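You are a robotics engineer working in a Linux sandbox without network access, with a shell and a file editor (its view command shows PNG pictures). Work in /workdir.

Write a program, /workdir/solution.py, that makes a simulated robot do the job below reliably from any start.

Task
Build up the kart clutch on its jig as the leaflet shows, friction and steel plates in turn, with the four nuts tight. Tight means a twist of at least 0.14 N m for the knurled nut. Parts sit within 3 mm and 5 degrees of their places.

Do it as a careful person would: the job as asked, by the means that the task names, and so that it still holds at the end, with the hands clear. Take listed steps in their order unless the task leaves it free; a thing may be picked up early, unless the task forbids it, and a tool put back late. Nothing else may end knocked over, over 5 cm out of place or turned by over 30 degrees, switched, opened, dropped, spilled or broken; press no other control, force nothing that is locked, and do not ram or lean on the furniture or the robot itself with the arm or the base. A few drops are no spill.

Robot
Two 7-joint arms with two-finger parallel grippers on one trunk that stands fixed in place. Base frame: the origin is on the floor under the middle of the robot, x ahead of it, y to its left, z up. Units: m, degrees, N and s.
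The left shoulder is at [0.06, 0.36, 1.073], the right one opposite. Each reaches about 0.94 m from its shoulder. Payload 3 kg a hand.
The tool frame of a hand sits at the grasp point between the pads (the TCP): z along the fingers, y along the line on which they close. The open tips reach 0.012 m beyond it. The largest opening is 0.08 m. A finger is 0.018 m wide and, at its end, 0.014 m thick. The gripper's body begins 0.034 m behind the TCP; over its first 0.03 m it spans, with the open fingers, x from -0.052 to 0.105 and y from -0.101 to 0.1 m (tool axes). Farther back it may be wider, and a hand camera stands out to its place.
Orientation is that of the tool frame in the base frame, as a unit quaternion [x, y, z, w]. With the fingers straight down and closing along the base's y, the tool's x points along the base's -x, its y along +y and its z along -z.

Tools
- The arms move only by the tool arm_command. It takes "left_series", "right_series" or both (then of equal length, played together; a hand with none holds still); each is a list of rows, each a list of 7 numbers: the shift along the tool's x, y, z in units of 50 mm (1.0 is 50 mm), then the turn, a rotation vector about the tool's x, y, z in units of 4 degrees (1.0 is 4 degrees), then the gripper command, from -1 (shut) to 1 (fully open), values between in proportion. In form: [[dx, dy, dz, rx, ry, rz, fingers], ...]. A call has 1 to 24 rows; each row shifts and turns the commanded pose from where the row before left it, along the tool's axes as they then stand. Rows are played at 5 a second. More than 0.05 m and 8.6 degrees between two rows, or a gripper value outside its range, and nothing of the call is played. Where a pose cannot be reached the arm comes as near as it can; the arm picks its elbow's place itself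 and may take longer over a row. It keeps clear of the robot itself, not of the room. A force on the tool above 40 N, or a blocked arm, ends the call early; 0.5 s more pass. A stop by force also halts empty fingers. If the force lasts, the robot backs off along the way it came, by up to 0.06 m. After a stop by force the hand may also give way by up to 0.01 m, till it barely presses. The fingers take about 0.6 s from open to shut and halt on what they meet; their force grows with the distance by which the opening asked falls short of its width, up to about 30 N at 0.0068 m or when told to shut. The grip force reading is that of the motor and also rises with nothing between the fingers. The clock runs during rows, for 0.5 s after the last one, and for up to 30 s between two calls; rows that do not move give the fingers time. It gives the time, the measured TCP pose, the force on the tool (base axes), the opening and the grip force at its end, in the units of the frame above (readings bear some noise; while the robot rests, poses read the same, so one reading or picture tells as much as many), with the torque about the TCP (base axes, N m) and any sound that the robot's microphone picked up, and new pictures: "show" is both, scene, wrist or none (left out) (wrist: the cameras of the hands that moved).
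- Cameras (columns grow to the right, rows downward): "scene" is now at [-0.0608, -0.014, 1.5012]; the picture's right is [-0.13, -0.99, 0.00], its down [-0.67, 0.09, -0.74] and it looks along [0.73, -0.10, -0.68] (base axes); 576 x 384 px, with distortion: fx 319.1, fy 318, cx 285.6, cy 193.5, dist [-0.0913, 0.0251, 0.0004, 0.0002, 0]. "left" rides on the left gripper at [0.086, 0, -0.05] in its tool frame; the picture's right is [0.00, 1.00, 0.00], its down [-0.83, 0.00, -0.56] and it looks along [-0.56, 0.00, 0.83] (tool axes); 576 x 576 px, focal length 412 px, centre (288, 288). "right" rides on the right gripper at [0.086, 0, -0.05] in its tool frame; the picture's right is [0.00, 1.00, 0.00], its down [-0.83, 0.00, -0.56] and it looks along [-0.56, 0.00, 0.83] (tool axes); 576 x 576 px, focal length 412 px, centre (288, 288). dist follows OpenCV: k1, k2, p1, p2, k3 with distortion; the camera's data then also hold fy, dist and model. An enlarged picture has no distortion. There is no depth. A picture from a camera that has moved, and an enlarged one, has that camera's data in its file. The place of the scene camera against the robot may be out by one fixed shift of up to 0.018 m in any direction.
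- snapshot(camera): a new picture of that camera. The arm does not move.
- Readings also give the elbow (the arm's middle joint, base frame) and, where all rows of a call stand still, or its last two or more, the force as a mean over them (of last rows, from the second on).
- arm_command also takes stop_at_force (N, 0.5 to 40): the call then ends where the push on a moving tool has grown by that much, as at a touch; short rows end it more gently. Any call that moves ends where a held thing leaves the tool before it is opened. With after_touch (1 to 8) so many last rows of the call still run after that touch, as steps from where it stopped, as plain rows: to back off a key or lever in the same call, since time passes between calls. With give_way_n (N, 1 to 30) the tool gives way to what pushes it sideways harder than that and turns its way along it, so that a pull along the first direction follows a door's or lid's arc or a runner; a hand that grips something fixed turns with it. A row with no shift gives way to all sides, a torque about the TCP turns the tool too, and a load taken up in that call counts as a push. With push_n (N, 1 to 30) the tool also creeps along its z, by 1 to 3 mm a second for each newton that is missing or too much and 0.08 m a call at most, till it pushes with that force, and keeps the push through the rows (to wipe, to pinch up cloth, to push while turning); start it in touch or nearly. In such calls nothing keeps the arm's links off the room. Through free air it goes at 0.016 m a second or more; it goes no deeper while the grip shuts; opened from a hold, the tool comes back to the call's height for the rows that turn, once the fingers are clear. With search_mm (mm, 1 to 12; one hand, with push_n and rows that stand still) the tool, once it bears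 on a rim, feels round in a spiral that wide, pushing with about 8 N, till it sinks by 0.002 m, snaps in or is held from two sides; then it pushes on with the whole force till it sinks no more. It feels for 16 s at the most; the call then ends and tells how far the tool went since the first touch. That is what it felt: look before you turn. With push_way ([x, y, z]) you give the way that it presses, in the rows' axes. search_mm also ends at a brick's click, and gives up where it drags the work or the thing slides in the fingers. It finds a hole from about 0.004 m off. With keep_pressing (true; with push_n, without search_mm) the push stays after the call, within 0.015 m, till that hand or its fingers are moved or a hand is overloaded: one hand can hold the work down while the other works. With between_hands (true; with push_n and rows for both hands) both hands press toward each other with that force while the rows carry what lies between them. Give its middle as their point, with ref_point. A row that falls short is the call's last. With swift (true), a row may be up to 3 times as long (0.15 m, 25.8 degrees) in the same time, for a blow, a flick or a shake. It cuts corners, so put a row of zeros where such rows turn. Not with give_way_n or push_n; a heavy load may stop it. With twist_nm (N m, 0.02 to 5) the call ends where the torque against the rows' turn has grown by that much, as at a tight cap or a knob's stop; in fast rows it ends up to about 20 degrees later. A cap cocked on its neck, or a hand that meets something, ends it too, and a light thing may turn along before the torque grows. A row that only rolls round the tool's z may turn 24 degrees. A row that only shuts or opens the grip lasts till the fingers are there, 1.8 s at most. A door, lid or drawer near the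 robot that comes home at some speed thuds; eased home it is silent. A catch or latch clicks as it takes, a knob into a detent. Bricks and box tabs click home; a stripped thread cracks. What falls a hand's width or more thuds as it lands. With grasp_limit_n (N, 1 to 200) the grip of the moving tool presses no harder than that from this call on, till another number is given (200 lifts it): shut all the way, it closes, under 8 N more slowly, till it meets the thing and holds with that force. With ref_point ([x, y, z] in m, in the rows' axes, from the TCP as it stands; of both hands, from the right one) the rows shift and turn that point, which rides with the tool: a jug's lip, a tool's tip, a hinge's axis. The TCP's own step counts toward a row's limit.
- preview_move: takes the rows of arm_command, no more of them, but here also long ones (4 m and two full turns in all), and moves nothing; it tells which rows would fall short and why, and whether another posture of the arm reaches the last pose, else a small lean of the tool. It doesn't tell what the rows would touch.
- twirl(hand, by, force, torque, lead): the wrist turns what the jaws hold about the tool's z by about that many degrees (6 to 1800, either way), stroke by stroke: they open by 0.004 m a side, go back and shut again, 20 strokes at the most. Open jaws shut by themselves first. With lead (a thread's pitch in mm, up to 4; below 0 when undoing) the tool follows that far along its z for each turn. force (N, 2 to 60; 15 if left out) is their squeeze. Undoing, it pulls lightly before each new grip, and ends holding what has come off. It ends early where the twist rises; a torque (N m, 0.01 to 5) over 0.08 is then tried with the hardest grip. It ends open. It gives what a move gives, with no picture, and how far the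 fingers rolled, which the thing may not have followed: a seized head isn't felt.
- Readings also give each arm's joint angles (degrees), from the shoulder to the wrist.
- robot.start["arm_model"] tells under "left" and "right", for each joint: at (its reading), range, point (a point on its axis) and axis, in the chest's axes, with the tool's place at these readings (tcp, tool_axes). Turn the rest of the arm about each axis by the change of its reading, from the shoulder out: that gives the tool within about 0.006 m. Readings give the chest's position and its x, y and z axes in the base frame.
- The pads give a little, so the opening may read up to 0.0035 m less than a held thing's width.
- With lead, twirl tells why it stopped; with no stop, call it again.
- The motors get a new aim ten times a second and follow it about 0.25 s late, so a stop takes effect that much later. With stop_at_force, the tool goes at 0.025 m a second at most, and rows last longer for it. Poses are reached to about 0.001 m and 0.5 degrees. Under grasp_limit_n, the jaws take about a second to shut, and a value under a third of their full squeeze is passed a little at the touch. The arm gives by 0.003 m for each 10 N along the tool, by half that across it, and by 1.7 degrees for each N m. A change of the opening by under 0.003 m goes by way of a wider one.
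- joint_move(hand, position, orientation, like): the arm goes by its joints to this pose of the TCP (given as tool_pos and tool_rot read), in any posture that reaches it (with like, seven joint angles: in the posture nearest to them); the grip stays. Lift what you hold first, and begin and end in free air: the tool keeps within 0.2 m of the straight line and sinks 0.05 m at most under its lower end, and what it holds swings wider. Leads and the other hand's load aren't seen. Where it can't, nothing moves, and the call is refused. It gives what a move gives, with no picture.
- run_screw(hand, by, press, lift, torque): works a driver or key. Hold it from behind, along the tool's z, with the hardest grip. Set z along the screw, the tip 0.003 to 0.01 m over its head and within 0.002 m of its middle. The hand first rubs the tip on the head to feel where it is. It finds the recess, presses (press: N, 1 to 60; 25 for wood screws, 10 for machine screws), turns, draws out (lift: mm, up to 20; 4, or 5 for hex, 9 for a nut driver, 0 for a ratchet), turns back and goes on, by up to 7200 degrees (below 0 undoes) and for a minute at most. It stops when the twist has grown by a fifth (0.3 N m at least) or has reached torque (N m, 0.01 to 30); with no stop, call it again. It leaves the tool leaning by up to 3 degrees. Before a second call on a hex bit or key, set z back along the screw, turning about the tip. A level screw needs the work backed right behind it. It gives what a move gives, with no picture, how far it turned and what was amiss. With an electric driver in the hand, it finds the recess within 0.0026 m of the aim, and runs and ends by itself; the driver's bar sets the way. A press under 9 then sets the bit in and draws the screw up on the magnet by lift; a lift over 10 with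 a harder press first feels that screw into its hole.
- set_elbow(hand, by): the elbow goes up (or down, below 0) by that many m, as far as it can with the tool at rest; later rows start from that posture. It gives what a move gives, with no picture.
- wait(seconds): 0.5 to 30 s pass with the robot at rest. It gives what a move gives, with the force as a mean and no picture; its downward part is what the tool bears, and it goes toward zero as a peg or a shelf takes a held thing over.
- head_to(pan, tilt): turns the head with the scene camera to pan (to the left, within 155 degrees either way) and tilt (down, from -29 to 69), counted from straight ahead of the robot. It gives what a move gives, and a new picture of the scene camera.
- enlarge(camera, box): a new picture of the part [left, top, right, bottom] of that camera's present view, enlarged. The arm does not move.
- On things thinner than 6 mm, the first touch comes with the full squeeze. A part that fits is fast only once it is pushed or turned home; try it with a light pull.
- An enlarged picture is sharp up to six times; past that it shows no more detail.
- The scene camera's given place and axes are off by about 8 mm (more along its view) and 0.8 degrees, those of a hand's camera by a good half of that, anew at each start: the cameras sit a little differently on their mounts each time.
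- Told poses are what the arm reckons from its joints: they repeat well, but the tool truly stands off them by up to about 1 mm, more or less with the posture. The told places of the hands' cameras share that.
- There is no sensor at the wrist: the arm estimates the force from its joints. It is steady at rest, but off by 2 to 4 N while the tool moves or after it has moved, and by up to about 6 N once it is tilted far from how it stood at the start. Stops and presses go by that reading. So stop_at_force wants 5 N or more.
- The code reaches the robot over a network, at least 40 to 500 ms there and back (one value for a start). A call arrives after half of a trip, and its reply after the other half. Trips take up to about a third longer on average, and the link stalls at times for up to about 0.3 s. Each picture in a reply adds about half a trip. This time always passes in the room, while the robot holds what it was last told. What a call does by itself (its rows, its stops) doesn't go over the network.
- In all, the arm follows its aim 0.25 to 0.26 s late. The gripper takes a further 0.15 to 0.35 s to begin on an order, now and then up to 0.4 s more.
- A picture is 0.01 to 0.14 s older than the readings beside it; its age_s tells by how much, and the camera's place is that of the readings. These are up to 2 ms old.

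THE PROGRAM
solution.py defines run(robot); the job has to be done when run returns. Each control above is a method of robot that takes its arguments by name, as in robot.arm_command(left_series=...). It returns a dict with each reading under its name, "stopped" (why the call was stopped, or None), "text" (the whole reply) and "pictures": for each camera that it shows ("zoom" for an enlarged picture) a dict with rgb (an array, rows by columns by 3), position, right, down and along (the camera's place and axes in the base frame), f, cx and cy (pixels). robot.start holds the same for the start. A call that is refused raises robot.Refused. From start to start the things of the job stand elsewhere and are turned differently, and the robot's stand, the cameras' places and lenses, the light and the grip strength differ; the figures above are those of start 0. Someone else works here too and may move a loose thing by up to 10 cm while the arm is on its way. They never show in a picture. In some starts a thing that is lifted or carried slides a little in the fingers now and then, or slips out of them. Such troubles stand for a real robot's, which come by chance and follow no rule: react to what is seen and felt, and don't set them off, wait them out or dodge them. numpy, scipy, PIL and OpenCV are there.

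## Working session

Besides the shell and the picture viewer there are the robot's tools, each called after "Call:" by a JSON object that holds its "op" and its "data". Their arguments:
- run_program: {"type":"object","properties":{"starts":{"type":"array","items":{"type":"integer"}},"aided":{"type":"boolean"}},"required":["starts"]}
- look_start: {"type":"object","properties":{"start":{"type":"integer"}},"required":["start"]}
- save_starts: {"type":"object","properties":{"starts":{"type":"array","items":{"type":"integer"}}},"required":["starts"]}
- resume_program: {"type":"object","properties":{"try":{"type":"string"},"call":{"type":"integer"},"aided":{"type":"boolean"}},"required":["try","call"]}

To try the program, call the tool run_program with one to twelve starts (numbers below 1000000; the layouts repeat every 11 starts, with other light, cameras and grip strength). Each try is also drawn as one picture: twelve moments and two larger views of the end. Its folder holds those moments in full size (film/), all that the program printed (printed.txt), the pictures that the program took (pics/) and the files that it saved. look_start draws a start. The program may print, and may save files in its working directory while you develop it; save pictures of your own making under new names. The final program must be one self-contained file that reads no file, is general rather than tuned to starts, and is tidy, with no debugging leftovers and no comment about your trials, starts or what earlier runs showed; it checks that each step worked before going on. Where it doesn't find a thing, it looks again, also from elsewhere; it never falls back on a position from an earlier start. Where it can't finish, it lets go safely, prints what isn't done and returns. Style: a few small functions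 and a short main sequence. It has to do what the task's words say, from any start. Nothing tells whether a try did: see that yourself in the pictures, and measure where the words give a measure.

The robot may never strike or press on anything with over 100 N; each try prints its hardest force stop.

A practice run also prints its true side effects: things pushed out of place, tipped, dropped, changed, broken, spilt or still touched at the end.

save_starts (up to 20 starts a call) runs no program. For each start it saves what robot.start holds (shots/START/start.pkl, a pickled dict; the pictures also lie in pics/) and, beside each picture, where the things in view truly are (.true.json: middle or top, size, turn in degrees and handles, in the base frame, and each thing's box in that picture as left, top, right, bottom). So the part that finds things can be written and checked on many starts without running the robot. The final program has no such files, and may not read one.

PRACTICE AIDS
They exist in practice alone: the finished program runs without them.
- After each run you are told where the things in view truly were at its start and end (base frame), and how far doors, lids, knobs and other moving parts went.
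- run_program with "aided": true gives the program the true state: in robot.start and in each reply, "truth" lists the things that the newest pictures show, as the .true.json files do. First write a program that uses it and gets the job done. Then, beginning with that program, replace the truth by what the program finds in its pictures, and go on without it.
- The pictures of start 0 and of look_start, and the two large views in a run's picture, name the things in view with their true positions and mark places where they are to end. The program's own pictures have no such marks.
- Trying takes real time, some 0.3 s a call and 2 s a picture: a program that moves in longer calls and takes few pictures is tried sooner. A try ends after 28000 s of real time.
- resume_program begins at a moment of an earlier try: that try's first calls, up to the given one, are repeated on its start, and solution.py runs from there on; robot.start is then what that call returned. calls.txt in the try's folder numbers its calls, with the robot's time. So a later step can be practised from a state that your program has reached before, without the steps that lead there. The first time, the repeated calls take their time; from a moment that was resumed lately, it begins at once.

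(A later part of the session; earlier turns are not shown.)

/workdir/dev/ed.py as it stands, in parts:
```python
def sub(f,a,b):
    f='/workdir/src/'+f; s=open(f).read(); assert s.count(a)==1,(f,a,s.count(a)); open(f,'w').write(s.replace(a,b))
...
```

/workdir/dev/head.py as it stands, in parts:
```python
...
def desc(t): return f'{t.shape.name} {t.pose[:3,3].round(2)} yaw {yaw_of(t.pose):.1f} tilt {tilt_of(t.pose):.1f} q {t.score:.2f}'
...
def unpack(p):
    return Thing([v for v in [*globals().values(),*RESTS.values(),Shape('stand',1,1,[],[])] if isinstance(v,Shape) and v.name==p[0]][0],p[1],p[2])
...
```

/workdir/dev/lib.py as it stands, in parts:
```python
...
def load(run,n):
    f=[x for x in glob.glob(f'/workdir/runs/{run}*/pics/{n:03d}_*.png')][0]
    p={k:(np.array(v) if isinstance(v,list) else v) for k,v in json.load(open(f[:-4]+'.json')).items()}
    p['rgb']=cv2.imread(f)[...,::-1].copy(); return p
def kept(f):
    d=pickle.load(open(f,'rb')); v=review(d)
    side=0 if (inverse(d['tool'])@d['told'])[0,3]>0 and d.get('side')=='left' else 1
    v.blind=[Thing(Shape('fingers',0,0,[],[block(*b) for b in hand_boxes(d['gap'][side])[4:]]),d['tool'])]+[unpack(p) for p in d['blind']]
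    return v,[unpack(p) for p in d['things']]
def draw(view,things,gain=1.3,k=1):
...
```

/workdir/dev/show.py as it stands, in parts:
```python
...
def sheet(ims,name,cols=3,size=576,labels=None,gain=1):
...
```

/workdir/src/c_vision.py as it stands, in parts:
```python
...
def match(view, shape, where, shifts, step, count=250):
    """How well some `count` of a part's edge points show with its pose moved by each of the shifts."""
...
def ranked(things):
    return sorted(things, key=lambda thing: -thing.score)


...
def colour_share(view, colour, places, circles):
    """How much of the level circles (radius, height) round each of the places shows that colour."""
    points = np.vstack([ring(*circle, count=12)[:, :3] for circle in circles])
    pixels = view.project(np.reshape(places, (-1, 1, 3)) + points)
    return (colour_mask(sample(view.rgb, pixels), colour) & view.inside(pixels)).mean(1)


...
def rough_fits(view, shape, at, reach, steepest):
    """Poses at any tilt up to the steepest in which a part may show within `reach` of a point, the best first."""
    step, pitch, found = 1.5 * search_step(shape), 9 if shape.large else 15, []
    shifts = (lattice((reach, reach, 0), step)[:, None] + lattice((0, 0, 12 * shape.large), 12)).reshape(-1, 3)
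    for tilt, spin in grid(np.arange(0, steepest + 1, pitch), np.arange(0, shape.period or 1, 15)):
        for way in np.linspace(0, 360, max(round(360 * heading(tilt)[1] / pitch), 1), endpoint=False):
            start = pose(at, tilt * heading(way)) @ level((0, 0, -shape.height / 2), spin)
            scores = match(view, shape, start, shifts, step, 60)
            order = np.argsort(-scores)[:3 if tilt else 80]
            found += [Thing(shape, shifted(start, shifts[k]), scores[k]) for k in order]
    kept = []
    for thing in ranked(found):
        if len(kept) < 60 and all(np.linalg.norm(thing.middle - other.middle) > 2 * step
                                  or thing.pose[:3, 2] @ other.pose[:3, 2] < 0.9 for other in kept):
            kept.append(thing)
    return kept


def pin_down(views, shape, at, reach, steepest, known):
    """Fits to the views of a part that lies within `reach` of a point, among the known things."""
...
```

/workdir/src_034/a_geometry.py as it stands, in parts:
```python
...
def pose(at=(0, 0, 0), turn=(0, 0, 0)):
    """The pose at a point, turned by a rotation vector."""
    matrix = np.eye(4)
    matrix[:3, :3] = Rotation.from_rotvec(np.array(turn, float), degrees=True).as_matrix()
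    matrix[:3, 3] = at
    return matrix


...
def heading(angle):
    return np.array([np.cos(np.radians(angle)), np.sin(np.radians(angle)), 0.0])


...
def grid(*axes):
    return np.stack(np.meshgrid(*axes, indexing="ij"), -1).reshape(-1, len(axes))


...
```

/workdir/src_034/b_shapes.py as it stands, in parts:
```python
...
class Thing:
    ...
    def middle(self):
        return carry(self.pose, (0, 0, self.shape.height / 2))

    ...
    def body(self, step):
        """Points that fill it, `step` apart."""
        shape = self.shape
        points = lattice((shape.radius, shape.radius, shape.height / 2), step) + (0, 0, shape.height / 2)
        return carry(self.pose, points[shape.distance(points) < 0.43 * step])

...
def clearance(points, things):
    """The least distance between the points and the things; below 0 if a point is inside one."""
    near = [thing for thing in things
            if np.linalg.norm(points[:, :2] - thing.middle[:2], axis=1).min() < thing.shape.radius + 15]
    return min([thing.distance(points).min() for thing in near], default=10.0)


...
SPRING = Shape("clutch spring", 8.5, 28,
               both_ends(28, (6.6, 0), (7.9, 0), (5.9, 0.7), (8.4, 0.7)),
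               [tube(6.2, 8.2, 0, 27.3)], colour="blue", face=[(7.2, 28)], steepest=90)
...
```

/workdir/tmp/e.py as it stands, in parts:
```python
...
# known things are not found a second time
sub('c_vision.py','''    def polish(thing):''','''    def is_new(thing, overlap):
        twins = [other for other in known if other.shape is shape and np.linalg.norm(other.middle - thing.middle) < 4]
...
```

```bash
cd /workdir && cat src/b_shapes.py; cat tmp/p7a.txt | tail -4; cat tmp/p7b.txt | tail -3
```

```text
# ---------------------------------------------------------------- the parts

def ring(radius, z, at=(0, 0), count=None):
    """Points of a level circle, each with its tangent."""
    angle = np.linspace(0, 2 * np.pi, count or int(np.clip(3 * radius, 24, 96)), endpoint=False)
    cos, sin, zero = np.cos(angle), np.sin(angle), 0 * angle
    return np.stack([at[0] + radius * cos, at[1] + radius * sin, z + zero, -sin, cos, zero], 1)


def outline(corners, count=3):
    """Points along the straight lines from corner to corner, each with its tangent."""
    corners, share = np.array(corners, float), (np.arange(count)[:, None] + 1) / (count + 1)
    return np.vstack([np.hstack([a + share * (b - a), np.tile((b - a) / np.linalg.norm(b - a), (count, 1))])
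                      for a, b in zip(corners, corners[1:])])


def around(edges, count, first=0.0):
    """Edges repeated at equal angles round the z axis."""
    turns = [level((0, 0, 0), first + 360 * k / count) for k in range(count)]
    return np.vstack([np.hstack([carry(turn, edges[:, :3]), carry(turn, edges[:, 3:])]) for turn in turns])


def tube(inner, outer, bottom, top, at=(0, 0)):
    """The signed distance from an upright tube, as a function of points."""
    def distance(points):
        radius = np.hypot(points[..., 0] - at[0], points[..., 1] - at[1])
        across = np.maximum(radius - outer, inner - radius if inner else -np.inf)
        return np.maximum(across, np.maximum(bottom - points[..., 2], points[..., 2] - top))
    return distance


def block(low, high):
    """The signed distance from a box, as a function of points."""
    low, high = np.array(low, float), np.array(high, float)
    return lambda points: np.maximum(low - points, points - high).max(-1)


@dataclass(eq=False)
class Shape:
    """A kind of part, with the origin in the middle of its underside."""
    name: str
    radius: float
    height: float
    edges: list
    solids: list
    rods: list = field(default_factory=list)  # upright cylinders whose sides show: x, y, radius, bottom, top
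    period: float = 0.0                       # the turn after which it looks the same; 0 if round
    stand: float = 0.0                        # how far over the bench it is laid out
    colour: str = "grey"
    face: list = field(default_factory=list)  # circles that show this colour: radius, height
    waist: float = 0.0                        # the height at which its widest part begins
    steepest: float = 55.0                    # the greatest tilt at which it may come to lie
    spins: tuple = ()                         # turns to try with a round part, for the sake of its knurl

    @property
    def large(self):
        return self.radius > 50

    @property
    def topples(self):
        return self.steepest >= 90

    def distance(self, points):
        return np.min([solid(points) for solid in self.solids], 0)

    def resting(self, at, yaw, tilt):
        """Its pose with the middle over a point of a surface, and its top leaning toward `yaw`."""
        cos, sin, _ = heading(tilt)
        drop = self.radius * sin + (self.height / 2 - self.waist) * abs(cos)
        return tipped(level(np.add(at, (0, 0, drop - self.height / 2)), yaw), (0, tilt, 0), self.height / 2)


@dataclass(eq=False)
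class Thing:
    shape: Shape
    pose: np.ndarray
    score: float = 1.0

    @property
    def middle(self):
        return carry(self.pose, (0, 0, self.shape.height / 2))

    @property
    def points(self):
        return carry(self.pose, np.vstack(self.shape.edges)[::3, :3])

    @property
    def top(self):
        return self.middle[2] + self.extent((0, 0, 1))

    @property
    def fallen(self):
        return tilt_of(self.pose) > 65

    def body(self, step):
        """Points that fill it, `step` apart."""
        shape = self.shape
        points = lattice((shape.radius, shape.radius, shape.height / 2), step) + (0, 0, shape.height / 2)
        return carry(self.pose, points[shape.distance(points) < 0.43 * step])

    def extent(self, way):
        """How far it reaches from its middle in a direction."""
        along = min(abs(self.pose[:3, 2] @ way), 1)
        return self.shape.radius * np.sqrt(1 - along ** 2) + self.shape.height / 2 * along

    @property
    def promise(self):
        """Its score in a view from afar, where large parts show less well but are seldom mistaken."""
        return self.score + 0.15 * self.shape.large

    def distance(self, points):
        return self.shape.distance(carry(inverse(self.pose), points))

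    def matches(self, other):
        return self.shape is other.shape and apart(self.pose, other.pose) < 4


def clearance(points, things):
    """The least distance between the points and the things; below 0 if a point is inside one."""
    near = [thing for thing in things
            if np.linalg.norm(points[:, :2] - thing.middle[:2], axis=1).min() < thing.shape.radius + 15]
    return min([thing.distance(points).min() for thing in near], default=10.0)


def both_ends(height, *circles):
    """Circles (radius, depth) at the two ends of a part."""
    return [ring(radius, z) for radius, depth in circles for z in (depth, height - depth)]


def square(half, z, count=5):
    return around(outline([(half, -half, z), (half, half, z)], count), 4)


POSTS = [tuple(27.5 * heading(45 + 90 * k)[:2]) for k in range(4)]
LABEL = np.array([[-6.6, -45, 0], [-6.6, 45, 0], [6.6, -45, 0], [6.6, 45, 0]])
LABEL_ON_JIG = np.array([-59.0, 0, 10.5])

SHAFT = Shape("shaft", 8, 53.4, [square(4.0, 53.4), square(5.8, 50.8)], [tube(0, 4, 43, 53)])
STUD = Shape("stud", 3, 103, [ring(2.2, 103)], [tube(0, 2.8, 86, 102.4)], rods=[(0, 0, 3, 96, 101.5)])
JIG = Shape("jig", 100, 53.4, [ring(20.7, 22), ring(21.7, 21), *SHAFT.edges],
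            [block((-70, -70, 0), (70, 70, 10)), tube(0, 21.5, 10, 22), tube(0, 7.8, 22, 43), tube(0, 4, 43, 53)],
            rods=[(0, 0, 8, 24, 41)], period=90)
SLEEVE = Shape("bronze sleeve", 12.5, 18,
               both_ends(18, (9.4, 0), (11.75, 0), (8.7, 0.7), (12.45, 0.7)),
               [tube(8.9, 12.3, 0, 17.4)], rods=[(0, 0, 12.45, 2, 16)], colour="yellow", face=[(10.6, 18)],
               steepest=90)
BASKET = Shape("clutch basket", 63, 47,
               [ring(13.2, 15.3), ring(61.6, 15), ring(61.6, 9.5),
                around(outline([(59.2, -14.1, 47), (60.9, 0, 47), (59.2, 14.1, 47)], 4), 8, 22.5),
                around(outline([(56.8, -13.6, 47), (58.4, 0, 47), (56.8, 13.6, 47)], 4), 8, 22.5),
                around(outline([(54.7, -14.5, 42), (54.7, -14.5, 16), (56.6, 0, 15.3), (54.7, 14.5, 16),
                                (54.7, 14.5, 42)], 3), 8, 22.5)],
               [tube(13.3, 61.2, 0, 15), tube(57, 61, 15, 46.5)], period=45, face=[(35, 15.3)])
WASHER = Shape("thrust washer", 18, 3,
               [ring(9.4, 3), ring(17.3, 3), ring(8.7, 2.3), ring(17.95, 2.3), ring(8.7, 0.5), ring(17.95, 0.5)],
               [tube(8.9, 17.7, 0.7, 2.4)], stand=9, face=[(13.4, 3)])
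HUB = Shape("clutch hub", 54, 60,
            [ring(54, 4), ring(54, 0), ring(13, 18), ring(32.2, 17.4), square(6.15, 18),
             around(outline([(35, -7.2, 18), (36.7, -7.6, 18), (37.7, 0, 18), (36.7, 7.6, 18), (35, 7.2, 18)], 2), 8)]
            + [ring(2.2, 60, at, 12) for at in POSTS],
            [tube(0, 53.7, 0, 3.8), tube(32.4, 36.5, 0, 17.5), tube(8, 12.8, 0, 17.8)]
            + [tube(0, 4.8, 0, 43, at) for at in POSTS] + [tube(0, 2.8, 0, 59.5, at) for at in POSTS],
            rods=[(*at, 5, 20, 42) for at in POSTS] + [(*at, 3, 47, 58) for at in POSTS], period=90, face=[(46, 4)])
FRICTION = Shape("friction plate", 61, 3.4,
                 [ring(40.2, 2.8), ring(41, 3.2), ring(54.3, 3.2),
                  around(outline([(55, -6.1, 2.8), (60.5, -6.1, 2.8), (60.5, 6.1, 2.8), (55, 6.1, 2.8)]), 8),
                  around(outline([(42, -1.2, 3.2), (53, -1.2, 3.2)]), 16),
                  around(outline([(42, 1.2, 3.2), (53, 1.2, 3.2)]), 16)],
                 [tube(40.4, 54.6, 0, 2.7)], period=45, stand=12, colour="brown", face=[(47.5, 3.2)])
STEEL = Shape("steel plate", 54, 2.2,
              [ring(54, 2.2), around(outline([(38.3, -8.8, 2.2), (39.3, 0, 2.2), (38.3, 8.8, 2.2)]), 8),
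               around(outline([(39, -3.6, 2.2), (35, -3.6, 2.2), (35, 3.6, 2.2), (39, 3.6, 2.2)], 4), 8, 22.5)],
              [tube(39.5, 53.8, 0, 2.1)], period=45, stand=12, face=[(47, 2.2)])
PUSHER = Shape("pusher", 11, 20,
               [ring(10.95, 12), ring(10.95, 8), ring(4.0, 20), ring(4.8, 19.2), ring(4.8, 12),
                ring(5.0, 0), ring(5.8, 0.7), ring(5.8, 8)],
               [tube(0, 10.7, 8, 11.8), tube(0, 4.6, 0, 19.3), tube(0, 5.6, 0, 8)],
               rods=[(0, 0, 4.8, 13, 19), (0, 0, 5.8, 1, 7)], stand=8, face=[(8, 12), (2, 20)],
               waist=8, steepest=180)
BEARING = Shape("release bearing", 13, 8,
                both_ends(8, (5.8, 0), (8.1, 0), (10.3, 0), (12.3, 0), (5.05, 0.7), (12.95, 0.7)),
                [tube(5.3, 12.7, 0.6, 7.4)], rods=[(0, 0, 12.95, 1.5, 6.5)], face=[(9.2, 8)], steepest=90)
PRESSURE = Shape("pressure plate", 54, 16,
                 [ring(54, 5), ring(54, 0), ring(8.6, 16), ring(7.8, 15.2), ring(16.2, 16), ring(17, 15.2)]
                 + [ring(5.6, 5, at) for at in POSTS],
                 [tube(17, 53.7, 0, 4.8), tube(8, 16.8, 0, 15.3)], period=90, stand=12, colour="red", face=[(44, 5)])
SPRING = Shape("clutch spring", 8.5, 28,
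               both_ends(28, (6.6, 0), (7.9, 0), (5.9, 0.7), (8.4, 0.7)),
               [tube(6.2, 8.2, 0, 27.3)], colour="blue", face=[(7.2, 28)], steepest=90)
NUT = Shape("knurled nut", 11, 11,
            both_ends(11, (2.88, 0))
            + [around(ring(radius, z, count=1), 24, first)
               for radius, first in ((11, 0), (10.35, 7.5)) for z in (0, 11)],
            [tube(3.1, 10.2, 0, 10.8)], rods=[(0, 0, 10.97, 1, 10)], colour="yellow", face=[(6.8, 11)], steepest=90,
            spins=(0, -2, 2, -5, 5, 7.5))
RAILS = Shape("rails", 80, 12, [], [block((-75, y - 4, 0), (75, y + 4, 12)) for y in (-30, 30)])
RESTS = {WASHER: Shape("washer's rest", 31, 9,
                       [around(outline([(9, -24.8, 9), (17.4, -24.8, 9), (17.4, 0, 9), (17.4, 24.8, 9),
                                        (9, 24.8, 9)], 5), 2)],
                       [block((-17.3, -24.7, 0), (17.3, 24.7, 8.9))], period=180),
         PUSHER: Shape("pusher's rest", 25, 16, [around(outline([(17.5, -13.5, 16), (17.5, 13.5, 16)], 12), 4)],
                       [block((-17.4, -17.4, 0), (17.4, 17.4, 15.9))], period=90)}

KIT = {SLEEVE: 1, BASKET: 1, WASHER: 1, HUB: 1, FRICTION: 3, STEEL: 2, PUSHER: 1, BEARING: 1,
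       PRESSURE: 1, SPRING: 4, NUT: 4}


034_start71 [23, 4, 19, 21, 18, 18, 18, 18, 18, 21, 22, 23, 21, 21, 23, 24, 22, 25, 22, 24] 13 s
   move friction plate [682. 234.] left lean 0 merit 24.4 w53.0 tool tilt [0, 0] end [677.  74. 752.] tilt 0
   move friction plate [833. 135.] left lean 7 merit 17.7 w53.0 tool tilt [7, 7] end [677.  74. 752.] tilt 0
   move pressure plate [862. -23.] left lean -42 merit 11.6 w33.4 tool tilt [42, 42] end [677.  74. 752.] tilt 0
034_start76 [21, 4, 19, 21, 18, 18, 13, 18, 18, 20, 22, 18, 21, 21, 23, 24, 22, 25, 22, 24] 12 s
   move clutch hub [ 881. -562.] right lean -14 merit -0.9 w9.5 tool tilt [14, 14] end [ 775. -611.  740.] tilt 0
   move friction plate [826. 157.] left lean 7 merit 19.7 w53.0 tool tilt [7, 7] end [658.  22. 752.] tilt 0
```

```bash
cd /workdir && cp -r src src_035pre && cat dev/ed.py && python3 - <<'E'
exec(open('dev/ed.py').read())
sub('c_vision.py','''            scores = match(view, shape, start, shifts, step, 60)
            order''','''            scores = match(view, shape, start, shifts, step, 60) * likely
            order''')
sub('c_vision.py','''    for tilt, spin in grid(np.arange(0, steepest + 1, pitch), np.arange(0, shape.period or 1, 15)):
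        for way in np.linspace(0, 360, max(round(360 * heading(tilt)[1] / pitch), 1), endpoint=False):
            start = pose(at''','''    likely = 1 if shape.large else 0.5 + colour_share(view, shape.colour, at + shifts, [(0.8 * shape.radius, 0)])
    for tilt, spin in grid(np.arange(0, steepest + 1, pitch), np.arange(0, shape.period or 1, 15)):
        for way in np.linspace(0, 360, max(round(360 * heading(tilt)[1] / pitch), 1), endpoint=False):
            start = pose(at''')
E
cat > tmp/v74b.py <<'E'
exec(open('/workdir/dev/lib.py').read())
import glob,re
out=[]
for c in (826,856,901):
    fs=sorted(glob.glob(f'/workdir/runs/034_start74/k{c:04d}_*.pkl')); d=pickle.load(open(fs[0],'rb'))
    views=[kept(f)[0] for f in fs]; known=[unpack(p) for p in d['known']]
    t0=time.time()
    fits=ranked(pin_down(views,SPRING,np.array(d['at']),d['reach'],90,known))
    print(c,np.round(d['at']),d['reach'],[(desc(f),f.middle.round(),round(clearance(f.body(2.5),known),1)) for f in fits[:4]],time.time()-t0)
    out+=[draw(v,fits[:1],1.5,1) for v in views]
sheet(out,'/workdir/tmp/a.png',3,560)
E
python3 tmp/v74b.py
```

```text
def sub(f,a,b):
    f='/workdir/src/'+f; s=open(f).read(); assert s.count(a)==1,(f,a,s.count(a)); open(f,'w').write(s.replace(a,b))
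def between(f,a,b,new):
    f='/workdir/src/'+f; s=open(f).read(); i=s.index(a); j=s.index(b,i+1) if b else len(s); open(f,'w').write(s[:i]+new+s[j:])
826 [ 835. -170.  834.] 60 [('clutch spring [ 832.05 -138.73  822.02] yaw -1.0 tilt 56.5 q 0.53', array([ 823., -146.,  830.]), np.float64(-1.9)), ('clutch spring [ 827.81 -146.41  812.59] yaw -1.5 tilt 30.4 q 0.52', array([ 821., -149.,  825.]), np.float64(-4.5)), ('clutch spring [ 829.31 -137.87  816.12] yaw -1.3 tilt 47.0 q 0.51', array([ 822., -145.,  826.]), np.float64(-3.3)), ('clutch spring [ 867.05 -189.71  812.16] yaw 0.0 tilt 29.8 q 0.50', array([ 860., -190.,  824.]), np.float64(-4.4))] 15.12623906135559
856 [ 835. -170.  834.] 60 [('clutch spring [ 839.54 -114.38  808.46] yaw 5.3 tilt 77.5 q 0.56', array([ 837., -128.,  812.]), np.float64(-2.4)), ('clutch spring [ 834.24 -141.93  820.92] yaw 0.1 tilt 56.1 q 0.55', array([ 824., -147.,  829.]), np.float64(-2.7)), ('clutch spring [ 833.   -138.26  824.24] yaw -0.9 tilt 61.5 q 0.53', array([ 823., -146.,  831.]), np.float64(-2.5)), ('clutch spring [ 870.8  -188.99  812.4 ] yaw 0.2 tilt 39.9 q 0.49', array([ 862., -189.,  823.]), np.float64(-4.3))] 15.300514221191406
901 [ 835. -170.  834.] 60 [('clutch spring [ 838.82 -114.41  813.67] yaw 4.9 tilt 86.5 q 0.63', array([ 836., -128.,  815.]), np.float64(-0.7)), ('clutch spring [ 839.47 -114.31  808.51] yaw 4.6 tilt 77.0 q 0.58', array([ 837., -128.,  812.]), np.float64(-2.4)), ('clutch spring [ 826.07 -144.    811.11] yaw 0.6 tilt 28.3 q 0.53', array([ 821., -148.,  823.]), np.float64(-4.3)), ('clutch spring [ 873.01 -188.88  809.94] yaw -0.9 tilt 39.6 q 0.50', array([ 864., -189.,  821.]), np.float64(-4.5))] 15.1820650100708
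```

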